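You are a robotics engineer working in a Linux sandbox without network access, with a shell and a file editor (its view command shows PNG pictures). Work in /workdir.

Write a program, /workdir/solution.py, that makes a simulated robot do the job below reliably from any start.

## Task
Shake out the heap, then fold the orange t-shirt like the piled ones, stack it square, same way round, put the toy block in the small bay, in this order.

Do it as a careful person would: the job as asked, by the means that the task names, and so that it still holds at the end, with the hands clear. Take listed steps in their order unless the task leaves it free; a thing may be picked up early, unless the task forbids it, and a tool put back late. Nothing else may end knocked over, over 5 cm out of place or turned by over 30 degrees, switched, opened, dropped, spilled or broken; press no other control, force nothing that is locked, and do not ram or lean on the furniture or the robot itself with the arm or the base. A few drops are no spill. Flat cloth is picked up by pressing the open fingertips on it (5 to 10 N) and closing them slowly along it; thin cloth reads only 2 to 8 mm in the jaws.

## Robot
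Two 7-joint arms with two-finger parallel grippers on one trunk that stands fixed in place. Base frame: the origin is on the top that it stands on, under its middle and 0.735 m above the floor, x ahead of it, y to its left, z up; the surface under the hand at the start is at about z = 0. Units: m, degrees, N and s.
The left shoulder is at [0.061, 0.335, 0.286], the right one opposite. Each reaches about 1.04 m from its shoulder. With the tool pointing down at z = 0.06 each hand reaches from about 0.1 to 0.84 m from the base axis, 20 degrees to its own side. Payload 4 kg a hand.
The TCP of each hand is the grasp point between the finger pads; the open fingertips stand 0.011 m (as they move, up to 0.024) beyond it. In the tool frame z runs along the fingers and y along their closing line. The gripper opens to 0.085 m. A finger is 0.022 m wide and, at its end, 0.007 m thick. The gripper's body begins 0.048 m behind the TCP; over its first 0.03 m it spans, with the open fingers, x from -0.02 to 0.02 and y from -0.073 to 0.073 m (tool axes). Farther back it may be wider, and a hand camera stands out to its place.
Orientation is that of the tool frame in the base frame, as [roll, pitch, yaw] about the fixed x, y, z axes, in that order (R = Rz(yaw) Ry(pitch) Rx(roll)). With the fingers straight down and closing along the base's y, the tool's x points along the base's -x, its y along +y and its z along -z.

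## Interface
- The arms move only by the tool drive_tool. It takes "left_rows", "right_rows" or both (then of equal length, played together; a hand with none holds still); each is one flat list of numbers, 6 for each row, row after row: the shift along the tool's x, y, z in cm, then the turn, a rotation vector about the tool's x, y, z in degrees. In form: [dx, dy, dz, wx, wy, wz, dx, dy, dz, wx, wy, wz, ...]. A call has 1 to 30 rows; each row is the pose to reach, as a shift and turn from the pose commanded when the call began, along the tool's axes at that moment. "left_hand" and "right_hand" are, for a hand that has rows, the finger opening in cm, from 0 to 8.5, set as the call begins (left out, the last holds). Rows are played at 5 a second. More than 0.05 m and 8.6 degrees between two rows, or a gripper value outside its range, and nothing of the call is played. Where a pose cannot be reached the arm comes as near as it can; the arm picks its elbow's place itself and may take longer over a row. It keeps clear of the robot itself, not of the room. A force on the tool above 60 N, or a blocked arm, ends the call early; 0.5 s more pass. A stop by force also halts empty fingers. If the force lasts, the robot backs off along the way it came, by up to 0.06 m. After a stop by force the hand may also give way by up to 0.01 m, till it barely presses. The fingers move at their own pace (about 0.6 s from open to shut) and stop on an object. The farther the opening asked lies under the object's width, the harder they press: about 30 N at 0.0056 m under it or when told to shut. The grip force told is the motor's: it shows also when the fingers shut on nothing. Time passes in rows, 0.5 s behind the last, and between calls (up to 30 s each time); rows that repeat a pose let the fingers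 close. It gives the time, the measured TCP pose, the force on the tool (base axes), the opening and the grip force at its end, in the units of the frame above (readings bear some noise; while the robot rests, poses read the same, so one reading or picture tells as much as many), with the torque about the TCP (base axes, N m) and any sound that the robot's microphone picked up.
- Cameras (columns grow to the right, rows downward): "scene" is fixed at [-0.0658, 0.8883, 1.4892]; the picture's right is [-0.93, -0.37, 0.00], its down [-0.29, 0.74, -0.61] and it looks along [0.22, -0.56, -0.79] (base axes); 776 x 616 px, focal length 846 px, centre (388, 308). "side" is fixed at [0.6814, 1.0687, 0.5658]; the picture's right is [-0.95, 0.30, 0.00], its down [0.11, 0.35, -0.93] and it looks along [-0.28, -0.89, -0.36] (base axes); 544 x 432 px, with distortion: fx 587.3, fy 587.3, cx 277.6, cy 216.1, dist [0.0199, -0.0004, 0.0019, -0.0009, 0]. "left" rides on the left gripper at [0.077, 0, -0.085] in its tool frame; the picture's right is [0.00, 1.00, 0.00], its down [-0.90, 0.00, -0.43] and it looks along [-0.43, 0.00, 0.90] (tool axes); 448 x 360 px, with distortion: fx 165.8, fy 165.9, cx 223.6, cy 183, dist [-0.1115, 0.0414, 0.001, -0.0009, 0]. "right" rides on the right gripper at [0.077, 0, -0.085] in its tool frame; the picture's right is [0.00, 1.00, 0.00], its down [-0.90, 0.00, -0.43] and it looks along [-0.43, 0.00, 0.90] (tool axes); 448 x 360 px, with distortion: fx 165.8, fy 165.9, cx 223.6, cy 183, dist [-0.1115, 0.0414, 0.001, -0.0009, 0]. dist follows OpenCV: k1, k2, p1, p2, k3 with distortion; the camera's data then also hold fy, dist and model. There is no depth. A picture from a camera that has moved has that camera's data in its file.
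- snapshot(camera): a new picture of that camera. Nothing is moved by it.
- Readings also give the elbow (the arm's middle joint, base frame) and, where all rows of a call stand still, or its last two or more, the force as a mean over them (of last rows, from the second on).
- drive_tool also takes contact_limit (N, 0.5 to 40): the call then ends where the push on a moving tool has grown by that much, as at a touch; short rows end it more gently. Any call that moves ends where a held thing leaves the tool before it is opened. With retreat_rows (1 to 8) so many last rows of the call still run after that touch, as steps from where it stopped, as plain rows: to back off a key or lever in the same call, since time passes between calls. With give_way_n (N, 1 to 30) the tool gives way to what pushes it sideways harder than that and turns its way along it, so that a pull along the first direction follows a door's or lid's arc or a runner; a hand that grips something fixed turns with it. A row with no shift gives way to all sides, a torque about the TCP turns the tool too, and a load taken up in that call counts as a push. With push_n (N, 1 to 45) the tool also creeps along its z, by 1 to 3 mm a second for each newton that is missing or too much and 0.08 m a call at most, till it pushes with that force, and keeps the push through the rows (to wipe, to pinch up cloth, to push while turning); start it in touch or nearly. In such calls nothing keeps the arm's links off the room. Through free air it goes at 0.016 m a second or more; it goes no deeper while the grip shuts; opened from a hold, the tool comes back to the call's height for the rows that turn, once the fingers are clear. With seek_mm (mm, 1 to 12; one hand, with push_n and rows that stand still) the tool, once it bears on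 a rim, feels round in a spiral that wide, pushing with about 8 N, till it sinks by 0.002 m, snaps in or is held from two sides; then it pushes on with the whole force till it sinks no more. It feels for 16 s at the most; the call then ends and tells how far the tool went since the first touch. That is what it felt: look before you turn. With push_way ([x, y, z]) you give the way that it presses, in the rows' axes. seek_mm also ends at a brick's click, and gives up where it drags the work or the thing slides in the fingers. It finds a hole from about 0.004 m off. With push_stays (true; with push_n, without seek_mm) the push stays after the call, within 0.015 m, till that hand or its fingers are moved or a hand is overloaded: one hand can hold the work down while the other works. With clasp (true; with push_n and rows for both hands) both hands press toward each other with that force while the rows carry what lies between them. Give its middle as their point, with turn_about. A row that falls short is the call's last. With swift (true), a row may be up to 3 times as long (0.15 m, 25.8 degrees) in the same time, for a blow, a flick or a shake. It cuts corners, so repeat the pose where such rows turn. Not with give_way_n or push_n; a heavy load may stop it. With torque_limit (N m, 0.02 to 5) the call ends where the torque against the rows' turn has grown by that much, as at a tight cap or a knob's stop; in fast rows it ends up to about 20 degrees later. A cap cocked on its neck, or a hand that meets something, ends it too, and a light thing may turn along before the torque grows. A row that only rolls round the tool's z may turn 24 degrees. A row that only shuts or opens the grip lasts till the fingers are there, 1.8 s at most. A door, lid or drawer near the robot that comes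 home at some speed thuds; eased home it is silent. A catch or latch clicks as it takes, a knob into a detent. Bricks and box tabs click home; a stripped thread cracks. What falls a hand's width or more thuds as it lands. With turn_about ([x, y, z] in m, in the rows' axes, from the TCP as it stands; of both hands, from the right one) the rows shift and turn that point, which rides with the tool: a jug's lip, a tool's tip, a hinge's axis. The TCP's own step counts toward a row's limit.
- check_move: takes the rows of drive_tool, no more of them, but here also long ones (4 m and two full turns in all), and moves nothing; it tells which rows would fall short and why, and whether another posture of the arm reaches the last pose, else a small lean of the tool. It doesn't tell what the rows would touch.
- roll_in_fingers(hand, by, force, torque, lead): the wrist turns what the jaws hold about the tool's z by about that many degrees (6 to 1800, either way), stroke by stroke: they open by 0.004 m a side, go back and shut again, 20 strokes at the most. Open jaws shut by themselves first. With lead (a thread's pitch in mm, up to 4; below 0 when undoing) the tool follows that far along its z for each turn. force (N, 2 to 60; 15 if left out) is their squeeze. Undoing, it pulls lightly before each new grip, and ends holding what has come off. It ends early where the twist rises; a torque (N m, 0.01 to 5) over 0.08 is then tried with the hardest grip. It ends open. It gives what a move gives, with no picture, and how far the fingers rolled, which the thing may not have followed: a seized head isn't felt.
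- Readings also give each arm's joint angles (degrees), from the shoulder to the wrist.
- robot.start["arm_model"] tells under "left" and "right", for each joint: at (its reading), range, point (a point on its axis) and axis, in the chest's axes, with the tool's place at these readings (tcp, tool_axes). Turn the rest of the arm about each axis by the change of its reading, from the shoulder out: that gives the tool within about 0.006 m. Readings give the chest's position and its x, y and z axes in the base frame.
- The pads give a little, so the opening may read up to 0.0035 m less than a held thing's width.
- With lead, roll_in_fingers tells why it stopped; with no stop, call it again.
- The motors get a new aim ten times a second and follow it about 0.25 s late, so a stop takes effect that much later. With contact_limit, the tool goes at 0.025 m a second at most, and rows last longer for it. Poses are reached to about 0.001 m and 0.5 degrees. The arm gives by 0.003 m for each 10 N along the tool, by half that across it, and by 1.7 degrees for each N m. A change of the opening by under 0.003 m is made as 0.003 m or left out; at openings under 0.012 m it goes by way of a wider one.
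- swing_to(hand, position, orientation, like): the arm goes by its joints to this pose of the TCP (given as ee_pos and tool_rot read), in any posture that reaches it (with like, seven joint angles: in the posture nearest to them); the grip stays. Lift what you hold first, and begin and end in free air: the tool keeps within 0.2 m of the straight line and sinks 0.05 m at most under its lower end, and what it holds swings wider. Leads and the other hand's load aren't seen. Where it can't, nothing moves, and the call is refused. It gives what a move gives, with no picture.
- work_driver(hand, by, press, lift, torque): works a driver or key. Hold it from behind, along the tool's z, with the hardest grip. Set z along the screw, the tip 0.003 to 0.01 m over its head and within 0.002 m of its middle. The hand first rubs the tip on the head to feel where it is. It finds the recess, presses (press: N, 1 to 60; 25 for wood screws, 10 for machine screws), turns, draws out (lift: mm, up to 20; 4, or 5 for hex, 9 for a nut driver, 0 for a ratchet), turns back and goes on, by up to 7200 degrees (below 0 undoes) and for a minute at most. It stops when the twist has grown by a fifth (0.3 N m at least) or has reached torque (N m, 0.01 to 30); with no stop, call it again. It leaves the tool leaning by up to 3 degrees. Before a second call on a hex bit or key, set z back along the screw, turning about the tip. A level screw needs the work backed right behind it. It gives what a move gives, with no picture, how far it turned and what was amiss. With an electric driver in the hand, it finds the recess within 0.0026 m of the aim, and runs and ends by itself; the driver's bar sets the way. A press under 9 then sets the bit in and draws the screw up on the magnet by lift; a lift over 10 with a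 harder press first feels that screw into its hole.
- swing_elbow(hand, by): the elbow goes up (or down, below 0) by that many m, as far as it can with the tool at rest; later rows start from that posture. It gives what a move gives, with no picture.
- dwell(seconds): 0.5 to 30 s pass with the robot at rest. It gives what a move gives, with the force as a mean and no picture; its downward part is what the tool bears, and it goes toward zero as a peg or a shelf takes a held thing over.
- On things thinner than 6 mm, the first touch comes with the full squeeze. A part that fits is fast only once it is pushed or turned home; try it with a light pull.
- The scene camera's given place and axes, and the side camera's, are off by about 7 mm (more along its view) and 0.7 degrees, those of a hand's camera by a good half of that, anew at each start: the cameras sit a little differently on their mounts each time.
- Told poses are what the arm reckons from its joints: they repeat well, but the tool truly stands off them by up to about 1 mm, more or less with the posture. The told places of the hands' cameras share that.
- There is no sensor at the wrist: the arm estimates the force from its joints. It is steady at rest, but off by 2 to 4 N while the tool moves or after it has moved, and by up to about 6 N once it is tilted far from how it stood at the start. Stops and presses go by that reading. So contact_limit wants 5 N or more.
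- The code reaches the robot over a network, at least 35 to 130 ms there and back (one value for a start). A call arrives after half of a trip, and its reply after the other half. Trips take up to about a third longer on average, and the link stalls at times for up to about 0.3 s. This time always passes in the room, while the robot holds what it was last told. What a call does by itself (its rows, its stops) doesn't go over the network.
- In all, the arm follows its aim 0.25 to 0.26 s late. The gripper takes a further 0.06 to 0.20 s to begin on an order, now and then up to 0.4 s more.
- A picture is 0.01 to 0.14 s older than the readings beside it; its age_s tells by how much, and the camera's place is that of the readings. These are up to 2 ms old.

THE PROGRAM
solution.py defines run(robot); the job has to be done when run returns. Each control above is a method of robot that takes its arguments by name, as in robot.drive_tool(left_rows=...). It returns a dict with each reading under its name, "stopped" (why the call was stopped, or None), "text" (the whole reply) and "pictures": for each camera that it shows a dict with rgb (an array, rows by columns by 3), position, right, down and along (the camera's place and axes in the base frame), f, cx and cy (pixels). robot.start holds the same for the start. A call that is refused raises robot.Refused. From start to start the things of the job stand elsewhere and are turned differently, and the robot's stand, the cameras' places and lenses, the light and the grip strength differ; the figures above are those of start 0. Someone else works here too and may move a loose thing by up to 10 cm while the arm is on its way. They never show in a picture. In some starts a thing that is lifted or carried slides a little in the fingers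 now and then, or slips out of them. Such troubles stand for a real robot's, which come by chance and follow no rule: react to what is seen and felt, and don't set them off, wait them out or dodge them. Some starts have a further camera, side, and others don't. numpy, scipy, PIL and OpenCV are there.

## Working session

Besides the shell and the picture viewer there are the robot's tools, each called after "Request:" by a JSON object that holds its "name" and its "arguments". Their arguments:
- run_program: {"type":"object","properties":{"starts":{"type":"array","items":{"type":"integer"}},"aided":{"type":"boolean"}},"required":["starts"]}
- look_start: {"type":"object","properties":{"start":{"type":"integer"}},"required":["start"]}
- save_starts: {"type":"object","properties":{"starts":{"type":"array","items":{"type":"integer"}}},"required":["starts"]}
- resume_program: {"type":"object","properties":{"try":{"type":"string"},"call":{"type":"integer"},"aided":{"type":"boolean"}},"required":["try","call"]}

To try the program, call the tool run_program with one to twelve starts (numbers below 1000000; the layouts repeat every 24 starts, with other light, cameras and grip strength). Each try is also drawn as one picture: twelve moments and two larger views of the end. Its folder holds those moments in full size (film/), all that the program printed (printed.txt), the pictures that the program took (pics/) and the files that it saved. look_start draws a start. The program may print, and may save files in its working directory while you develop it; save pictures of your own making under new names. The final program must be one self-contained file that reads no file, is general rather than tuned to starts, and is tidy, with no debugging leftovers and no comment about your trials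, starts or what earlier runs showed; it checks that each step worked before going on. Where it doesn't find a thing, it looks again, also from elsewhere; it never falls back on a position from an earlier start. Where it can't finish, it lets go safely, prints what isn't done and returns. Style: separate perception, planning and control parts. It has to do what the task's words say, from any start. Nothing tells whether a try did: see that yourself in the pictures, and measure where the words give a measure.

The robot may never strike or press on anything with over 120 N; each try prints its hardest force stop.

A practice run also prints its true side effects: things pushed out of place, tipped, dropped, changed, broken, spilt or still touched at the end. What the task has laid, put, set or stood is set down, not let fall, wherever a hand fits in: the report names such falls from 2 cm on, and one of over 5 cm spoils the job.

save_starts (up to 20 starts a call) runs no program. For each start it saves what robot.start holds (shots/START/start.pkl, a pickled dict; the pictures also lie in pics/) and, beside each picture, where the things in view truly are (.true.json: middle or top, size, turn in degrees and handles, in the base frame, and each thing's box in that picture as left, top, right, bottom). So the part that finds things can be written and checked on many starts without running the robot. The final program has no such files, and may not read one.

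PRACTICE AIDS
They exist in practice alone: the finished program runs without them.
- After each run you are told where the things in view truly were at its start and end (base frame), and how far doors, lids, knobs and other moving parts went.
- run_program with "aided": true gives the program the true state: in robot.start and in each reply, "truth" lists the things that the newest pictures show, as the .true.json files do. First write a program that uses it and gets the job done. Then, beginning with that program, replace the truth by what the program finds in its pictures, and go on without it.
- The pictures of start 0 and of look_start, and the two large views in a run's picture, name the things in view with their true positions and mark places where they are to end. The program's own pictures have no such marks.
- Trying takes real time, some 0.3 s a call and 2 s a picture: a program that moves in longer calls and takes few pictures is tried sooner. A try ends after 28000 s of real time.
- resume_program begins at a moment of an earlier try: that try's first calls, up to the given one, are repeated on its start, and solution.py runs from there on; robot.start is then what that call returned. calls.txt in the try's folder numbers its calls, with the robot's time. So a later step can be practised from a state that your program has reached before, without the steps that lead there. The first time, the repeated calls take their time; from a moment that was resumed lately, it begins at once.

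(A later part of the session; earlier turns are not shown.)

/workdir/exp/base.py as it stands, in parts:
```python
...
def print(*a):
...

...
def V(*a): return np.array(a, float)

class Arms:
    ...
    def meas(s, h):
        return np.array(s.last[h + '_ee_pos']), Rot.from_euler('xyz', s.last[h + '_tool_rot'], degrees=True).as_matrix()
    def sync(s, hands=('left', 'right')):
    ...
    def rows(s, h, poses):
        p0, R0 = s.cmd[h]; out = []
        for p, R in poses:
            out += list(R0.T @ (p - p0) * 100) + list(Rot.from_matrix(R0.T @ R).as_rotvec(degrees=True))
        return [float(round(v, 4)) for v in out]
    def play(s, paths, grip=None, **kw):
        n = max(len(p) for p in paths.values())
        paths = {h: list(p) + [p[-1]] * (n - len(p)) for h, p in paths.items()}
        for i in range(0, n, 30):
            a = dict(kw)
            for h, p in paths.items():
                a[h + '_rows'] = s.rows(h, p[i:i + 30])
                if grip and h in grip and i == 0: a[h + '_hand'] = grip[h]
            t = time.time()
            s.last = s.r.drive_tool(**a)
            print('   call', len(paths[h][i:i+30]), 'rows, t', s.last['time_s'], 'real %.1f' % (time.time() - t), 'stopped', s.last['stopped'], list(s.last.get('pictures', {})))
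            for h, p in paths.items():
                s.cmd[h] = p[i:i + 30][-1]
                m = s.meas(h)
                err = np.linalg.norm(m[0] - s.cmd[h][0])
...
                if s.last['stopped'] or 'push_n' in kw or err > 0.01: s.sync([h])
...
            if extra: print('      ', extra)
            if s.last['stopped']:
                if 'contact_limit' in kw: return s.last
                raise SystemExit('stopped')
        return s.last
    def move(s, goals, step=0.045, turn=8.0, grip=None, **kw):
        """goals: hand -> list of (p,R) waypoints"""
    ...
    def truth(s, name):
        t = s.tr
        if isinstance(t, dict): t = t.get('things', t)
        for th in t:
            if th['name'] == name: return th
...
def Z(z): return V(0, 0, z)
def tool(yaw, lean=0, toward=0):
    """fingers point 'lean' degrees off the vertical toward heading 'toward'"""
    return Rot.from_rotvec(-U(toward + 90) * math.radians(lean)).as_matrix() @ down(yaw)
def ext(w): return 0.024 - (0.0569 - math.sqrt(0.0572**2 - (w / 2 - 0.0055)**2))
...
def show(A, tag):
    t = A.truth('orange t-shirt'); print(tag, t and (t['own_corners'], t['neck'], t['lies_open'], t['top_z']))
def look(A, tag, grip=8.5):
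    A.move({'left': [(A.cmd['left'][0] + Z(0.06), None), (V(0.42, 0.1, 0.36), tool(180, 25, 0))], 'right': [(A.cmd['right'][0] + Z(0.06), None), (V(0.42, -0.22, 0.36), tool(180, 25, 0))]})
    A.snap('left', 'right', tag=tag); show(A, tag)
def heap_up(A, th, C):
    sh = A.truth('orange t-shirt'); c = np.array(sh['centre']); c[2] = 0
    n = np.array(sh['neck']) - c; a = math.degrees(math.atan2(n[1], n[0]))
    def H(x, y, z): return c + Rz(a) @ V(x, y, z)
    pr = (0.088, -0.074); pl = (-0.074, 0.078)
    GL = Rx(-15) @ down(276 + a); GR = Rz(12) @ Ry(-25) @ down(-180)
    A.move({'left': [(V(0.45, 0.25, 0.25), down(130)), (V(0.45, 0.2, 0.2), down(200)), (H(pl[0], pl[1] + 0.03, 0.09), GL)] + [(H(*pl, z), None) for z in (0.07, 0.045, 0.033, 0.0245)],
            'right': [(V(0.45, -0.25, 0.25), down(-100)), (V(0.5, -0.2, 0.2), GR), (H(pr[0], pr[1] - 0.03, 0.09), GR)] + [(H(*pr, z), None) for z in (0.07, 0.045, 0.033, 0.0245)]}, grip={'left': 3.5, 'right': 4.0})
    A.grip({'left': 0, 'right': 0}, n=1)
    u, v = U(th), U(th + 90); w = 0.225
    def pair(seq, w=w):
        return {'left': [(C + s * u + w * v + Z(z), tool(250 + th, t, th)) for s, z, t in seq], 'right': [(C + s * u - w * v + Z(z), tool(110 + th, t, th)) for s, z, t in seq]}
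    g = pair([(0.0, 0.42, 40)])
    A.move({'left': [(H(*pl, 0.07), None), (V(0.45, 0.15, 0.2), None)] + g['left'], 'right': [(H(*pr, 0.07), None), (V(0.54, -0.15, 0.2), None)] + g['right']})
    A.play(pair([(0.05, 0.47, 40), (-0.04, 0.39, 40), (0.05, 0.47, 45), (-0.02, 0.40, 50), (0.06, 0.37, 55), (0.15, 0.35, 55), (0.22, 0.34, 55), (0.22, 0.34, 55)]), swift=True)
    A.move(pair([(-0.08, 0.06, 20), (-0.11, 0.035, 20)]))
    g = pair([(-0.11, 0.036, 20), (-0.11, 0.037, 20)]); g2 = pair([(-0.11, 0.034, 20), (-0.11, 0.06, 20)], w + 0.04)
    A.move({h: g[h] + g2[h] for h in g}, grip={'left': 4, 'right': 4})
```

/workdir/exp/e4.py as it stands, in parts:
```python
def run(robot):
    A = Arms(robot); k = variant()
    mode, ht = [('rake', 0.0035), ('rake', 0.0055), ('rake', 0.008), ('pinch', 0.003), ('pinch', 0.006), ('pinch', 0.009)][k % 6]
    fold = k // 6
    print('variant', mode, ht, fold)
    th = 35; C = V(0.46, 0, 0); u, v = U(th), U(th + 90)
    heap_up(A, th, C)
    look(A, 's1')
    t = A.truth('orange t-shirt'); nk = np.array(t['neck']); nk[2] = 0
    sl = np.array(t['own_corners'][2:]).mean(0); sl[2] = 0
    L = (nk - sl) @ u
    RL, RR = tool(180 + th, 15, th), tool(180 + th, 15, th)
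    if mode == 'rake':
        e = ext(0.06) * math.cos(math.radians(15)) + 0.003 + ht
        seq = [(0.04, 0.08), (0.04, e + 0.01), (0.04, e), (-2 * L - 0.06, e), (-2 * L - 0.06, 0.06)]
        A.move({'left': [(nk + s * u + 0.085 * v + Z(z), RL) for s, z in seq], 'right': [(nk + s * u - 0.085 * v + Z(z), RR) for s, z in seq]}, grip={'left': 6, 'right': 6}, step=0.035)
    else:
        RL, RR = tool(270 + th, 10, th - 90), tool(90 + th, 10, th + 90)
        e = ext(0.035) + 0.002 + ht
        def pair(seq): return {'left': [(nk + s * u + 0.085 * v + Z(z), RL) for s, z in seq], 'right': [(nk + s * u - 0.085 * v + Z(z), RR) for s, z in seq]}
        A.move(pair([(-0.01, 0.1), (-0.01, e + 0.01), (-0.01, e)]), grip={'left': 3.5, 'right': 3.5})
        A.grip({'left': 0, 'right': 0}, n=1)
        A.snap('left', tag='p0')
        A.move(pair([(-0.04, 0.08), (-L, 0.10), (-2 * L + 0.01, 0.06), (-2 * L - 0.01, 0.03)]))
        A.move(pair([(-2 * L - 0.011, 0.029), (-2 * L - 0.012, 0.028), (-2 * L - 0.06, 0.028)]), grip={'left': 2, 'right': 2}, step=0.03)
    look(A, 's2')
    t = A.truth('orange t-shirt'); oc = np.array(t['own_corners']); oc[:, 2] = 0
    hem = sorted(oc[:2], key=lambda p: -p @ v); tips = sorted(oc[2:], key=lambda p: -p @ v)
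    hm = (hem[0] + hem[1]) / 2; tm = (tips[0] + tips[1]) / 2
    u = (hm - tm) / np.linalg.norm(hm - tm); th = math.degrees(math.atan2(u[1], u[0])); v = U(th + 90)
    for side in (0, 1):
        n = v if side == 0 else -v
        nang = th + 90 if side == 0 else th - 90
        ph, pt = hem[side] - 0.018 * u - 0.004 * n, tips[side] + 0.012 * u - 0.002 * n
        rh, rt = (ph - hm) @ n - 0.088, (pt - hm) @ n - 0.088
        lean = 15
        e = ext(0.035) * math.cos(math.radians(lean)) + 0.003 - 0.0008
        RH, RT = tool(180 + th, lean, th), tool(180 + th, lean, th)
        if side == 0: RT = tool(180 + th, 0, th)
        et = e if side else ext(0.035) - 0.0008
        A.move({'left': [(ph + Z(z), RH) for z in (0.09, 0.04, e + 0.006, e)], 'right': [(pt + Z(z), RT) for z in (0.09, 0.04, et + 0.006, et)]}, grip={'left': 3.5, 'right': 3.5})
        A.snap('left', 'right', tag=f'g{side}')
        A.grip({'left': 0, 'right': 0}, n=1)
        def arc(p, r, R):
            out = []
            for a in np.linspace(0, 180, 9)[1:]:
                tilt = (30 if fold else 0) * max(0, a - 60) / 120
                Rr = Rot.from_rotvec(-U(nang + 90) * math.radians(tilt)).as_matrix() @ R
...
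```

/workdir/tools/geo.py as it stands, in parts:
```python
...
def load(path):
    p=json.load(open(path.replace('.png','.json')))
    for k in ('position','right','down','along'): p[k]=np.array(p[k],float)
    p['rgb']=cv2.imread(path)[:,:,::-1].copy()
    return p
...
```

View /workdir/out/a.png

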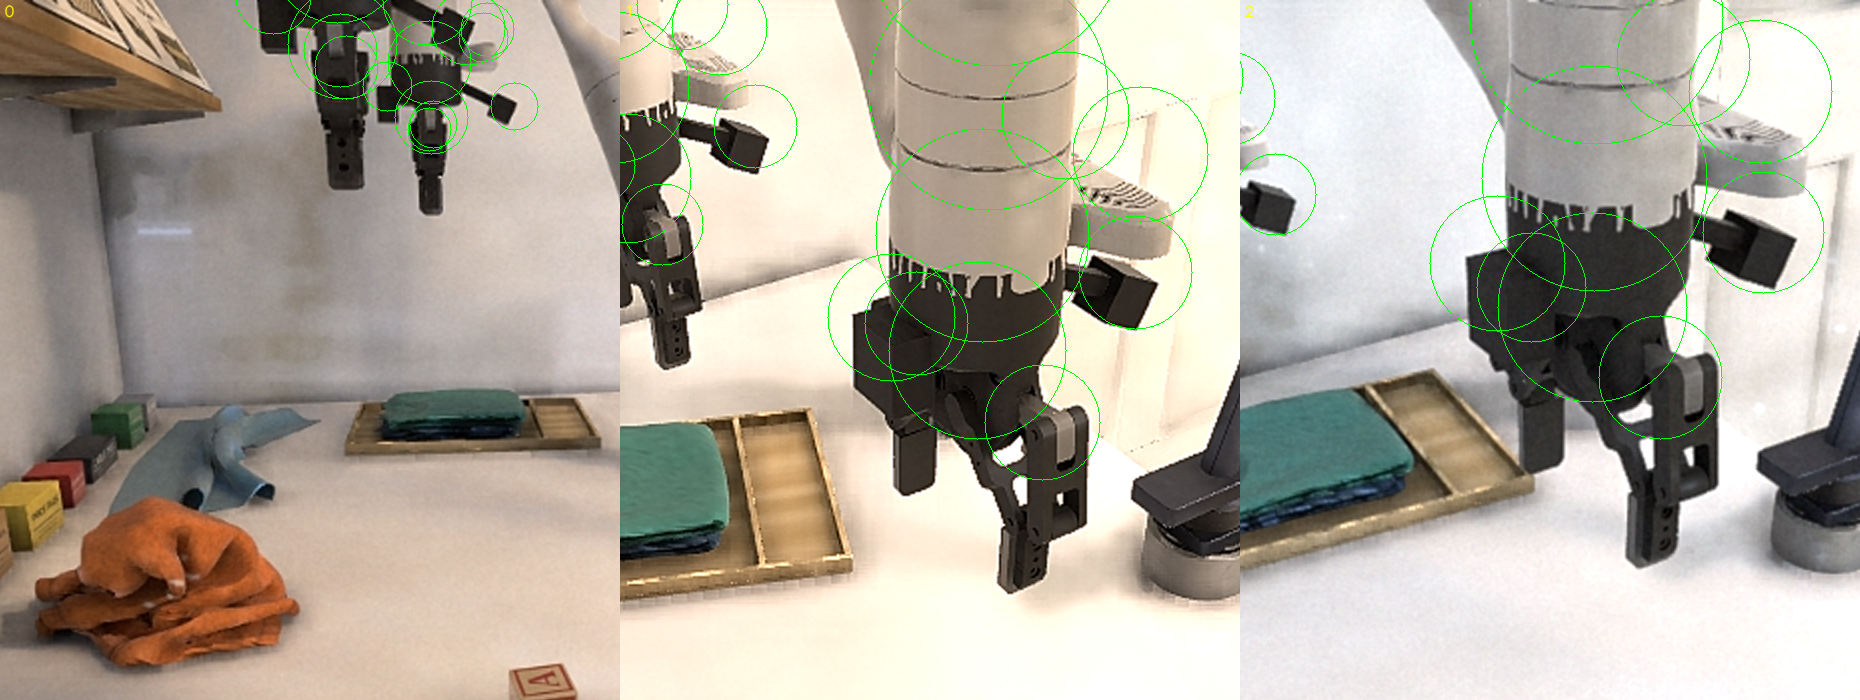

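```bash
cd /workdir; cat > tools/mock.py <<'EOF'
"""Kinematic stand-in used to vet experiment scripts before they go to the simulator."""
import numpy as np, pickle, json, sys, os, runpy
from scipy.spatial.transform import Rotation as Rot
SH={'left':np.array([0.061,0.335,0.286]),'right':np.array([0.059,-0.335,0.286])}
HS=np.array([(0,0,0,0.02),(0,0,-0.085,0.04),(0,0,-0.14,0.045),(0,0,-0.2,0.045),(0,0,-0.255,0.047),(0,0,-0.31,0.058),(0.085,0,-0.098,0.027),(0.06,0.025,-0.16,0.028),(0.06,-0.025,-0.16,0.028),(-0.045,0,-0.105,0.027),(0,0.045,-0.07,0.025),(0,-0.045,-0.07,0.025)])
def body(h,p,R):
    W=p-0.3095*R[:,2]; d=W-SH[h]; L=np.linalg.norm(d); n=d/L; Lc=np.clip(L,0.243,0.735)
    a=(0.4208**2-0.3143**2+Lc*Lc)/(2*Lc); up=np.array([0,0,1.])-n[2]*n; up/=np.linalg.norm(up)
    E=SH[h]+a*n+np.sqrt(max(0.4208**2-a*a,0))*up
    f=(W-E)/np.linalg.norm(W-E); j6=np.degrees(np.arccos(f@R[:,2]))
    pts=np.r_[p+HS[:,:3]@R.T,[W+(E-W)*t for t in (.2,.4,.6,.8,1)],[E+(SH[h]-E)*t for t in (.2,.4,.6,.8,1)],[SH[h]-[0,0,z] for z in (.08,.16,.24)]]
    return pts,np.r_[HS[:,3],[.047]*4,.06,[.047]*8],L,j6
class Mock:
    def __init__(s,i,shelf,truth):
        s.start=pickle.load(open(f'/workdir/shots/{i}/start.pkl','rb')); s.shelf=shelf; s.tf=truth; s.n=0
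        s.pose={h:(np.array(s.start[h+'_ee_pos']),Rot.from_euler('xyz',s.start[h+'_tool_rot'],degrees=True).as_matrix()) for h in SH}
        s.start['truth']=truth(0); s.t=0; s.looks=0
    def reply(s):
        r=dict(s.start); r['time_s']=round(s.t,1); r['text']=''
        for h in SH: r[h+'_ee_pos']=s.pose[h][0].round(4); r[h+'_tool_rot']=Rot.from_matrix(s.pose[h][1]).as_euler('xyz',degrees=True); r[h+'_grip_width']=0.003
        r['truth']=s.tf(s.looks); return r
    def snapshot(s,camera): s.looks+=1; return s.reply()
    def drive_tool(s,left_rows=None,right_rows=None,swift=False,**kw):
        s.n+=1; rows={h:np.array(r).reshape(-1,6) for h,r in (('left',left_rows),('right',right_rows)) if r is not None}
        p0=dict(s.pose); bad={}
        def flag(k,v,i):
            if v<bad.get(k,(0,))[0]: bad[k]=(round(float(v),3),i)
        for h,r in rows.items():
            r=np.r_[np.zeros((1,6)),r]; k=3 if swift else 1
            assert np.linalg.norm(np.diff(r[:,:3],axis=0),axis=1).max()<5*k,('step',s.n)
            q=Rot.from_rotvec(r[:,3:],degrees=True); assert np.degrees((q[:-1].inv()*q[1:]).magnitude()).max()<8.6*k,('turn',s.n)
        for i in range(len(next(iter(rows.values())))):
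            for h,r in rows.items(): s.pose[h]=(p0[h][0]+p0[h][1]@r[i,:3]/100,p0[h][1]@Rot.from_rotvec(r[i,3:],degrees=True).as_matrix())
            B={h:body(h,*s.pose[h]) for h in SH}; s.t+=0.2
            for h,(P,r,L,j6) in B.items():
                flag(h+' far',0.725-L,i); flag(h+' near',L-0.255,i); flag(h+' j6',114-j6,i); flag(h+' table',(P[1:12,2]-r[1:12]).min()-0.01,i)
                flag(h+' shelf',(np.hypot(np.maximum(s.shelf-P[:,0],0),np.maximum(0.42-P[:,2],0))-r).min()-0.01,i)
            flag('arms',(np.linalg.norm(B['left'][0][:,None]-B['right'][0],axis=2)-B['left'][1][:,None]-B['right'][1]).min()-0.02,i)
        s.t+=0.5
        if bad: sys.stdout.write(f'call {s.n}: {bad}\n')
        return s.reply()
def nominal(start,C,th,flat_after=1):
    th=np.radians(th); u=np.array([np.cos(th),np.sin(th),0]); v=np.array([-u[1],u[0],0]); C=np.array(C)
    t0=[t for t in json.load(open(f'/workdir/shots/{start}/pics/000_scene.true.json'))['things']]
    def f(n):
        if n<flat_after: return t0
        return [dict(name='orange t-shirt',own_corners=[C+.2*u+.155*v,C+.2*u-.155*v,C-.1*u+.225*v,C-.1*u-.225*v],neck=C-(0.01 if n<3 else .21)*u,lies_open=1,top_z=0)]+t0[1:]
    return f
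def go(k,truth,shelf=0.71):
    d=f'/tmp/mock_start{k}'; os.makedirs(d,exist_ok=True); os.chdir(d)
    m=Mock(k%24,shelf,truth); runpy.run_path('/workdir/solution.py')['run'](m); print('start',k,'calls',m.n,'time',round(m.t))
EOF
python3 - <<'EOF'
s=open('exp/base.py').read()
s=s.replace("tool(250 + th, t, th)) for s, z, t in seq], 'right': [(C + s * u - w * v + Z(z), tool(110 + th, t, th))","tool(250 + th, t, -10)) for s, z, t in seq], 'right': [(C + s * u - w * v + Z(z), tool(90 + th, t, 10))")
s=s.replace("[(0.05, 0.47, 40), (-0.04, 0.39, 40), (0.05, 0.47, 45), (-0.02, 0.40, 50), (0.06, 0.37, 55), (0.15, 0.35, 55), (0.22, 0.34, 55), (0.22, 0.34, 55)]","[(0.05, 0.47, 30), (-0.04, 0.39, 30), (0.05, 0.47, 30), (-0.02, 0.40, 35), (0.06, 0.37, 40), (0.12, 0.35, 45), (0.15, 0.33, 45), (0.15, 0.33, 45)]").replace("[(0.0, 0.42, 40)]","[(0.0, 0.42, 30)]")
s=s.replace("(-0.08, 0.06, 20), (-0.11, 0.035, 20)","(-0.12, 0.06, 5), (-0.16, 0.035, 0)").replace("(-0.11, 0.036, 20), (-0.11, 0.037, 20)","(-0.16, 0.036, 0), (-0.16, 0.037, 0)").replace("(-0.11, 0.034, 20), (-0.11, 0.06, 20)","(-0.16, 0.034, 0), (-0.16, 0.06, 0)")
s=s.replace("V(0.42, 0.1, 0.36)","V(0.40, 0.1, 0.36)").replace("V(0.42, -0.22, 0.36)","V(0.40, -0.22, 0.36)")
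open('exp/base.py','w').write(s)
s=open('exp/e4.py').read()
s=s.replace("th = 35; C = V(0.46, 0, 0)","th = 25; C = V(0.47, -0.03, 0)")
open('exp/e4.py','w').write(s)
EOF
cat exp/base.py exp/e4.py > solution.py; python3 -c "
import sys; sys.path.insert(0,'/workdir/tools')
from mock import *
for k in (20,236): go(k,nominal(20,(0.425,-0.05,0),25))"
```

```text
call 5: {'right shelf': (-0.004, 6)}
call 7: {'left near': (-0.003, 2)}
call 9: {'right near': (-0.126, 19)}
call 10: {'right near': (-0.094, 0)}
start 20 calls 20 time 49
call 5: {'right shelf': (-0.004, 6)}
call 7: {'left near': (-0.003, 2)}
call 12: {'right near': (-0.045, 3)}
call 13: {'right near': (-0.036, 0)}
call 18: {'left far': (-0.002, 1)}
call 19: {'left far': (-0.002, 0)}
start 236 calls 23 time 54
```

```bash
cd /workdir; cat >> exp/base.py <<'EOF'
SH = {'left': V(0.061, 0.335, 0.286), 'right': V(0.059, -0.335, 0.286)}
def auto(h, p, yaw):
    d = p - SH[h]; az = math.degrees(math.atan2(d[1], d[0]))
    for lean in sorted(range(-40, 50, 2), key=abs):
        R = tool(yaw, lean, az)
        if 0.265 < np.linalg.norm(p - 0.3095 * R[:, 2] - SH[h]) < 0.715: return R
def tipz(R, w):
    return max(-(R @ V(sx * 0.011, sy * (w / 2 + 0.007), ext(w)))[2] for sx in (-1, 1) for sy in (-1, 1))
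EOF
python3 - <<'EOF'
s=open('exp/e4.py').read()
s=s.replace("th = 25; C = V(0.47, -0.03, 0)","th = 18; C = V(0.49, 0.02, 0)")
a=s.index("        e = ext(0.06)"); b=s.index("    else:\n        RL, RR = tool(270")
s=s[:a]+'''        seq = [(0.04, 0.06), (0.04, ht + 0.01), (0.04, ht)] + [(s, ht) for s in np.linspace(0.04, -2 * L - 0.05, 9)[1:]] + [(-2 * L - 0.05, 0.04)]
        g = {}
        for h, sg in (('left', 1), ('right', -1)):
            g[h] = []
            for s, z in seq:
                p = nk + s * u + sg * 0.075 * v; R = auto(h, p + Z(0.03), 180 + th)
                g[h].append((p + Z(z + tipz(R, 0.02)), R))
        A.move(g, grip={'left': 2, 'right': 2}, step=0.04)
'''+s[b:]
s=s.replace("def pair(seq): return {'left': [(nk + s * u + 0.085 * v + Z(z), RL) for s, z in seq], 'right': [(nk + s * u - 0.085 * v + Z(z), RR) for s, z in seq]}","def pair(seq): return {h: [(nk + s * u + sg * 0.085 * v + Z(z), auto(h, nk + s * u + sg * 0.085 * v + Z(z), 180 + 90 * sg + th)) for s, z in seq] for h, sg in (('left', 1), ('right', -1))}")
s=s.replace("e = ext(0.035) + 0.002 + ht","e = ext(0.035) + ht").replace("lean = 15","lean = 20").replace("+ 0.003 - 0.0008","+ 0.011 * math.sin(math.radians(lean)) - 0.0008")
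s=s.replace("RH, RT = tool(180 + th, lean, th), tool(180 + th, lean, th)\n        if side == 0: RT = tool(180 + th, 0, th)\n        et = e if side else ext(0.035) - 0.0008","RH, RT = tool(180 + th, lean, th), tool(180 + th, 0, th)\n        et = ext(0.035) - 0.0008")
open('exp/e4.py','w').write(s)
s=open('exp/base.py').read()
s=s.replace("(0.12, 0.35, 45), (0.15, 0.33, 45), (0.15, 0.33, 45)","(0.11, 0.34, 50), (0.14, 0.32, 55), (0.14, 0.32, 55)").replace("tool(250 + th, t, -10)","tool(250 + th, t, -10)")
open('exp/base.py','w').write(s)
EOF
cat exp/base.py exp/e4.py > solution.py; python3 -c "
import sys; sys.path.insert(0,'/workdir/tools')
from mock import *
for k in (20,236): go(k,nominal(20,(0.435,0.0,0),18))"
```

```text
call 7: {'left near': (-0.023, 2)}
call 8: {'left near': (-0.003, 0)}
call 9: {'arms': (-0.011, 20)}
call 10: {'arms': (-0.011, 1)}
call 13: {'arms': (-0.012, 3)}
call 18: {'arms': (-0.016, 8)}
call 19: {'arms': (-0.003, 0)}
call 20: {'arms': (-0.009, 1)}
start 20 calls 20 time 49
call 7: {'left near': (-0.023, 2)}
call 8: {'left near': (-0.003, 0)}
call 16: {'arms': (-0.012, 3)}
call 21: {'arms': (-0.014, 8)}
call 23: {'arms': (-0.001, 3)}
start 236 calls 23 time 54
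```

```bash
cd /workdir; ls; ls runs | tail -20; cat exp/base.py; cat exp/e4.py
```

```text
exp
out
pics
runs
shots
solution.py
start0
tools
003_start0
004_start17
004_start20
005_start17
005_start20
006_start116
006_start140
006_start164
006_start188
006_start20
006_start44
006_start68
006_start92
007_start20
007_start236
007_start260
007_start284
007_start44
007_start68
import math, time, pickle, os, re
_log=open('log.txt','w')
def print(*a):
    _log.write(' '.join(str(x) for x in a)+'\n'); _log.flush()

import numpy as np, cv2
from scipy.spatial.transform import Rotation as Rot, Slerp

DOWN = np.array([[-1., 0, 0], [0, 1, 0], [0, 0, -1]])
def Rz(d): return Rot.from_euler('z', d, degrees=True).as_matrix()
def Ry(d): return Rot.from_euler('y', d, degrees=True).as_matrix()
def Rx(d): return Rot.from_euler('x', d, degrees=True).as_matrix()
def down(yaw=0): return Rz(yaw) @ DOWN
def V(*a): return np.array(a, float)

class Arms:
    def __init__(s, robot):
        s.r = robot; s.last = robot.start; s.cmd = {}; s.n = 0; s.tr = robot.start.get('truth')
        s.sync()
    def meas(s, h):
        return np.array(s.last[h + '_ee_pos']), Rot.from_euler('xyz', s.last[h + '_tool_rot'], degrees=True).as_matrix()
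    def sync(s, hands=('left', 'right')):
        for h in hands: s.cmd[h] = s.meas(h)
    def rows(s, h, poses):
        p0, R0 = s.cmd[h]; out = []
        for p, R in poses:
            out += list(R0.T @ (p - p0) * 100) + list(Rot.from_matrix(R0.T @ R).as_rotvec(degrees=True))
        return [float(round(v, 4)) for v in out]
    def play(s, paths, grip=None, **kw):
        n = max(len(p) for p in paths.values())
        paths = {h: list(p) + [p[-1]] * (n - len(p)) for h, p in paths.items()}
        for i in range(0, n, 30):
            a = dict(kw)
            for h, p in paths.items():
                a[h + '_rows'] = s.rows(h, p[i:i + 30])
                if grip and h in grip and i == 0: a[h + '_hand'] = grip[h]
            t = time.time()
            s.last = s.r.drive_tool(**a)
            print('   call', len(paths[h][i:i+30]), 'rows, t', s.last['time_s'], 'real %.1f' % (time.time() - t), 'stopped', s.last['stopped'], list(s.last.get('pictures', {})))
            for h, p in paths.items():
                s.cmd[h] = p[i:i + 30][-1]
                m = s.meas(h)
                err = np.linalg.norm(m[0] - s.cmd[h][0])
                print('     ', h, m[0], 'err %.4f' % err, 'F', s.last[h + '_contact_force'], 'w', s.last[h + '_grip_width'], s.last[h + '_gripper_force'], s.last[h + '_joint angles'])
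                if s.last['stopped'] or 'push_n' in kw or err > 0.01: s.sync([h])
            extra = [l for l in s.last['text'].split('\n') if not l.startswith(('left_', 'right_', 'time_s', 'chest')) and 'joints allow' not in l]
            if extra: print('      ', extra)
            if s.last['stopped']:
                if 'contact_limit' in kw: return s.last
                raise SystemExit('stopped')
        return s.last
    def move(s, goals, step=0.045, turn=8.0, grip=None, **kw):
        """goals: hand -> list of (p,R) waypoints"""
        goals = {h: (g if isinstance(g, list) else [g]) for h, g in goals.items()}
        k = max(len(g) for g in goals.values())
        paths = {h: [] for h in goals}; cur = {h: s.cmd[h] for h in goals}
        for i in range(k):
            tg = {h: g[min(i, len(g) - 1)] for h, g in goals.items()}
            tg = {h: (np.array(t[0], float), cur[h][1] if t[1] is None else t[1]) for h, t in tg.items()}
            n = 1
            for h in goals:
                n = max(n, math.ceil(np.linalg.norm(tg[h][0] - cur[h][0]) / step), math.ceil(np.degrees(Rot.from_matrix(cur[h][1].T @ tg[h][1]).magnitude()) / turn))
            for h in goals:
                rv = Rot.from_matrix(cur[h][1].T @ tg[h][1]).as_rotvec()
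                for j in range(1, n + 1):
                    paths[h].append((cur[h][0] + (tg[h][0] - cur[h][0]) * j / n, cur[h][1] @ Rot.from_rotvec(rv * j / n).as_matrix()))
                cur[h] = tg[h]
        return s.play(paths, grip, **kw)
    def grip(s, g, n=4, **kw):
        return s.play({h: [s.cmd[h]] * n for h in g}, g, **kw)
    def snap(s, *cams, tag=None):
        out = []
        for c in cams:
            t = time.time()
            r = s.r.snapshot(camera=c); out.append(r['pictures'][c]); s.tr = r.get('truth')
            if tag: pickle.dump(out[-1], open(f'{tag}_{c}.pkl', 'wb'))
        return out
    def truth(s, name):
        t = s.tr
        if isinstance(t, dict): t = t.get('things', t)
        for th in t:
            if th['name'] == name: return th
def U(a): return V(math.cos(math.radians(a)), math.sin(math.radians(a)), 0)
def Z(z): return V(0, 0, z)
def tool(yaw, lean=0, toward=0):
    """fingers point 'lean' degrees off the vertical toward heading 'toward'"""
    return Rot.from_rotvec(-U(toward + 90) * math.radians(lean)).as_matrix() @ down(yaw)
def ext(w): return 0.024 - (0.0569 - math.sqrt(0.0572**2 - (w / 2 - 0.0055)**2))
def variant():
    return int(re.search(r'start(\d+)', os.getcwd()).group(1)) // 24 % 12
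def show(A, tag):
    t = A.truth('orange t-shirt'); print(tag, t and (t['own_corners'], t['neck'], t['lies_open'], t['top_z']))
def look(A, tag, grip=8.5):
    A.move({'left': [(A.cmd['left'][0] + Z(0.06), None), (V(0.40, 0.1, 0.36), tool(180, 25, 0))], 'right': [(A.cmd['right'][0] + Z(0.06), None), (V(0.40, -0.22, 0.36), tool(180, 25, 0))]})
    A.snap('left', 'right', tag=tag); show(A, tag)
def heap_up(A, th, C):
    sh = A.truth('orange t-shirt'); c = np.array(sh['centre']); c[2] = 0
    n = np.array(sh['neck']) - c; a = math.degrees(math.atan2(n[1], n[0]))
    def H(x, y, z): return c + Rz(a) @ V(x, y, z)
    pr = (0.088, -0.074); pl = (-0.074, 0.078)
    GL = Rx(-15) @ down(276 + a); GR = Rz(12) @ Ry(-25) @ down(-180)
    A.move({'left': [(V(0.45, 0.25, 0.25), down(130)), (V(0.45, 0.2, 0.2), down(200)), (H(pl[0], pl[1] + 0.03, 0.09), GL)] + [(H(*pl, z), None) for z in (0.07, 0.045, 0.033, 0.0245)],
            'right': [(V(0.45, -0.25, 0.25), down(-100)), (V(0.5, -0.2, 0.2), GR), (H(pr[0], pr[1] - 0.03, 0.09), GR)] + [(H(*pr, z), None) for z in (0.07, 0.045, 0.033, 0.0245)]}, grip={'left': 3.5, 'right': 4.0})
    A.grip({'left': 0, 'right': 0}, n=1)
    u, v = U(th), U(th + 90); w = 0.225
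    def pair(seq, w=w):
        return {'left': [(C + s * u + w * v + Z(z), tool(250 + th, t, -10)) for s, z, t in seq], 'right': [(C + s * u - w * v + Z(z), tool(90 + th, t, 10)) for s, z, t in seq]}
    g = pair([(0.0, 0.42, 30)])
    A.move({'left': [(H(*pl, 0.07), None), (V(0.45, 0.15, 0.2), None)] + g['left'], 'right': [(H(*pr, 0.07), None), (V(0.54, -0.15, 0.2), None)] + g['right']})
    A.play(pair([(0.05, 0.47, 30), (-0.04, 0.39, 30), (0.05, 0.47, 30), (-0.02, 0.40, 35), (0.06, 0.37, 40), (0.11, 0.34, 50), (0.14, 0.32, 55), (0.14, 0.32, 55)]), swift=True)
    A.move(pair([(-0.12, 0.06, 5), (-0.16, 0.035, 0)]))
    g = pair([(-0.16, 0.036, 0), (-0.16, 0.037, 0)]); g2 = pair([(-0.16, 0.034, 0), (-0.16, 0.06, 0)], w + 0.04)
    A.move({h: g[h] + g2[h] for h in g}, grip={'left': 4, 'right': 4})
SH = {'left': V(0.061, 0.335, 0.286), 'right': V(0.059, -0.335, 0.286)}
def auto(h, p, yaw):
    d = p - SH[h]; az = math.degrees(math.atan2(d[1], d[0]))
    for lean in sorted(range(-40, 50, 2), key=abs):
        R = tool(yaw, lean, az)
        if 0.265 < np.linalg.norm(p - 0.3095 * R[:, 2] - SH[h]) < 0.715: return R
def tipz(R, w):
    return max(-(R @ V(sx * 0.011, sy * (w / 2 + 0.007), ext(w)))[2] for sx in (-1, 1) for sy in (-1, 1))
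def run(robot):
    A = Arms(robot); k = variant()
    mode, ht = [('rake', 0.0035), ('rake', 0.0055), ('rake', 0.008), ('pinch', 0.003), ('pinch', 0.006), ('pinch', 0.009)][k % 6]
    fold = k // 6
    print('variant', mode, ht, fold)
    th = 18; C = V(0.49, 0.02, 0); u, v = U(th), U(th + 90)
    heap_up(A, th, C)
    look(A, 's1')
    t = A.truth('orange t-shirt'); nk = np.array(t['neck']); nk[2] = 0
    sl = np.array(t['own_corners'][2:]).mean(0); sl[2] = 0
    L = (nk - sl) @ u
    RL, RR = tool(180 + th, 15, th), tool(180 + th, 15, th)
    if mode == 'rake':
        seq = [(0.04, 0.06), (0.04, ht + 0.01), (0.04, ht)] + [(s, ht) for s in np.linspace(0.04, -2 * L - 0.05, 9)[1:]] + [(-2 * L - 0.05, 0.04)]
        g = {}
        for h, sg in (('left', 1), ('right', -1)):
            g[h] = []
            for s, z in seq:
                p = nk + s * u + sg * 0.075 * v; R = auto(h, p + Z(0.03), 180 + th)
                g[h].append((p + Z(z + tipz(R, 0.02)), R))
        A.move(g, grip={'left': 2, 'right': 2}, step=0.04)
    else:
        RL, RR = tool(270 + th, 10, th - 90), tool(90 + th, 10, th + 90)
        e = ext(0.035) + ht
        def pair(seq): return {h: [(nk + s * u + sg * 0.085 * v + Z(z), auto(h, nk + s * u + sg * 0.085 * v + Z(z), 180 + 90 * sg + th)) for s, z in seq] for h, sg in (('left', 1), ('right', -1))}
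        A.move(pair([(-0.01, 0.1), (-0.01, e + 0.01), (-0.01, e)]), grip={'left': 3.5, 'right': 3.5})
        A.grip({'left': 0, 'right': 0}, n=1)
        A.snap('left', tag='p0')
        A.move(pair([(-0.04, 0.08), (-L, 0.10), (-2 * L + 0.01, 0.06), (-2 * L - 0.01, 0.03)]))
        A.move(pair([(-2 * L - 0.011, 0.029), (-2 * L - 0.012, 0.028), (-2 * L - 0.06, 0.028)]), grip={'left': 2, 'right': 2}, step=0.03)
    look(A, 's2')
    t = A.truth('orange t-shirt'); oc = np.array(t['own_corners']); oc[:, 2] = 0
    hem = sorted(oc[:2], key=lambda p: -p @ v); tips = sorted(oc[2:], key=lambda p: -p @ v)
    hm = (hem[0] + hem[1]) / 2; tm = (tips[0] + tips[1]) / 2
    u = (hm - tm) / np.linalg.norm(hm - tm); th = math.degrees(math.atan2(u[1], u[0])); v = U(th + 90)
    for side in (0, 1):
        n = v if side == 0 else -v
        nang = th + 90 if side == 0 else th - 90
        ph, pt = hem[side] - 0.018 * u - 0.004 * n, tips[side] + 0.012 * u - 0.002 * n
        rh, rt = (ph - hm) @ n - 0.088, (pt - hm) @ n - 0.088
        lean = 20
        e = ext(0.035) * math.cos(math.radians(lean)) + 0.011 * math.sin(math.radians(lean)) - 0.0008
        RH, RT = tool(180 + th, lean, th), tool(180 + th, 0, th)
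        et = ext(0.035) - 0.0008
        A.move({'left': [(ph + Z(z), RH) for z in (0.09, 0.04, e + 0.006, e)], 'right': [(pt + Z(z), RT) for z in (0.09, 0.04, et + 0.006, et)]}, grip={'left': 3.5, 'right': 3.5})
        A.snap('left', 'right', tag=f'g{side}')
        A.grip({'left': 0, 'right': 0}, n=1)
        def arc(p, r, R):
            out = []
            for a in np.linspace(0, 180, 9)[1:]:
                tilt = (30 if fold else 0) * max(0, a - 60) / 120
                Rr = Rot.from_rotvec(-U(nang + 90) * math.radians(tilt)).as_matrix() @ R
                tip = p - r * n + (r - 0.014) * math.cos(math.radians(a)) * n + 0.014 * n * (1 - a / 180) + Z(0.65 * r * math.sin(math.radians(a)) + 0.009 * a / 180)
                out.append((tip - Rr[:, 2] * 0.024 + Z(0.003), Rr))
            return out
        A.move({'left': arc(ph, rh, RH), 'right': arc(pt, rt, RT)})
        A.snap('left', 'right', tag=f'r{side}')
        A.move({h: [(A.cmd[h][0] - d * n, None) for d in (0.001, 0.002, 0.025, 0.05)] for h in A.cmd}, grip={'left': 1.6, 'right': 1.6})
        if side == 1: look(A, 's3')
        else: A.move({h: (A.cmd[h][0] + Z(0.06), None) for h in A.cmd})
```

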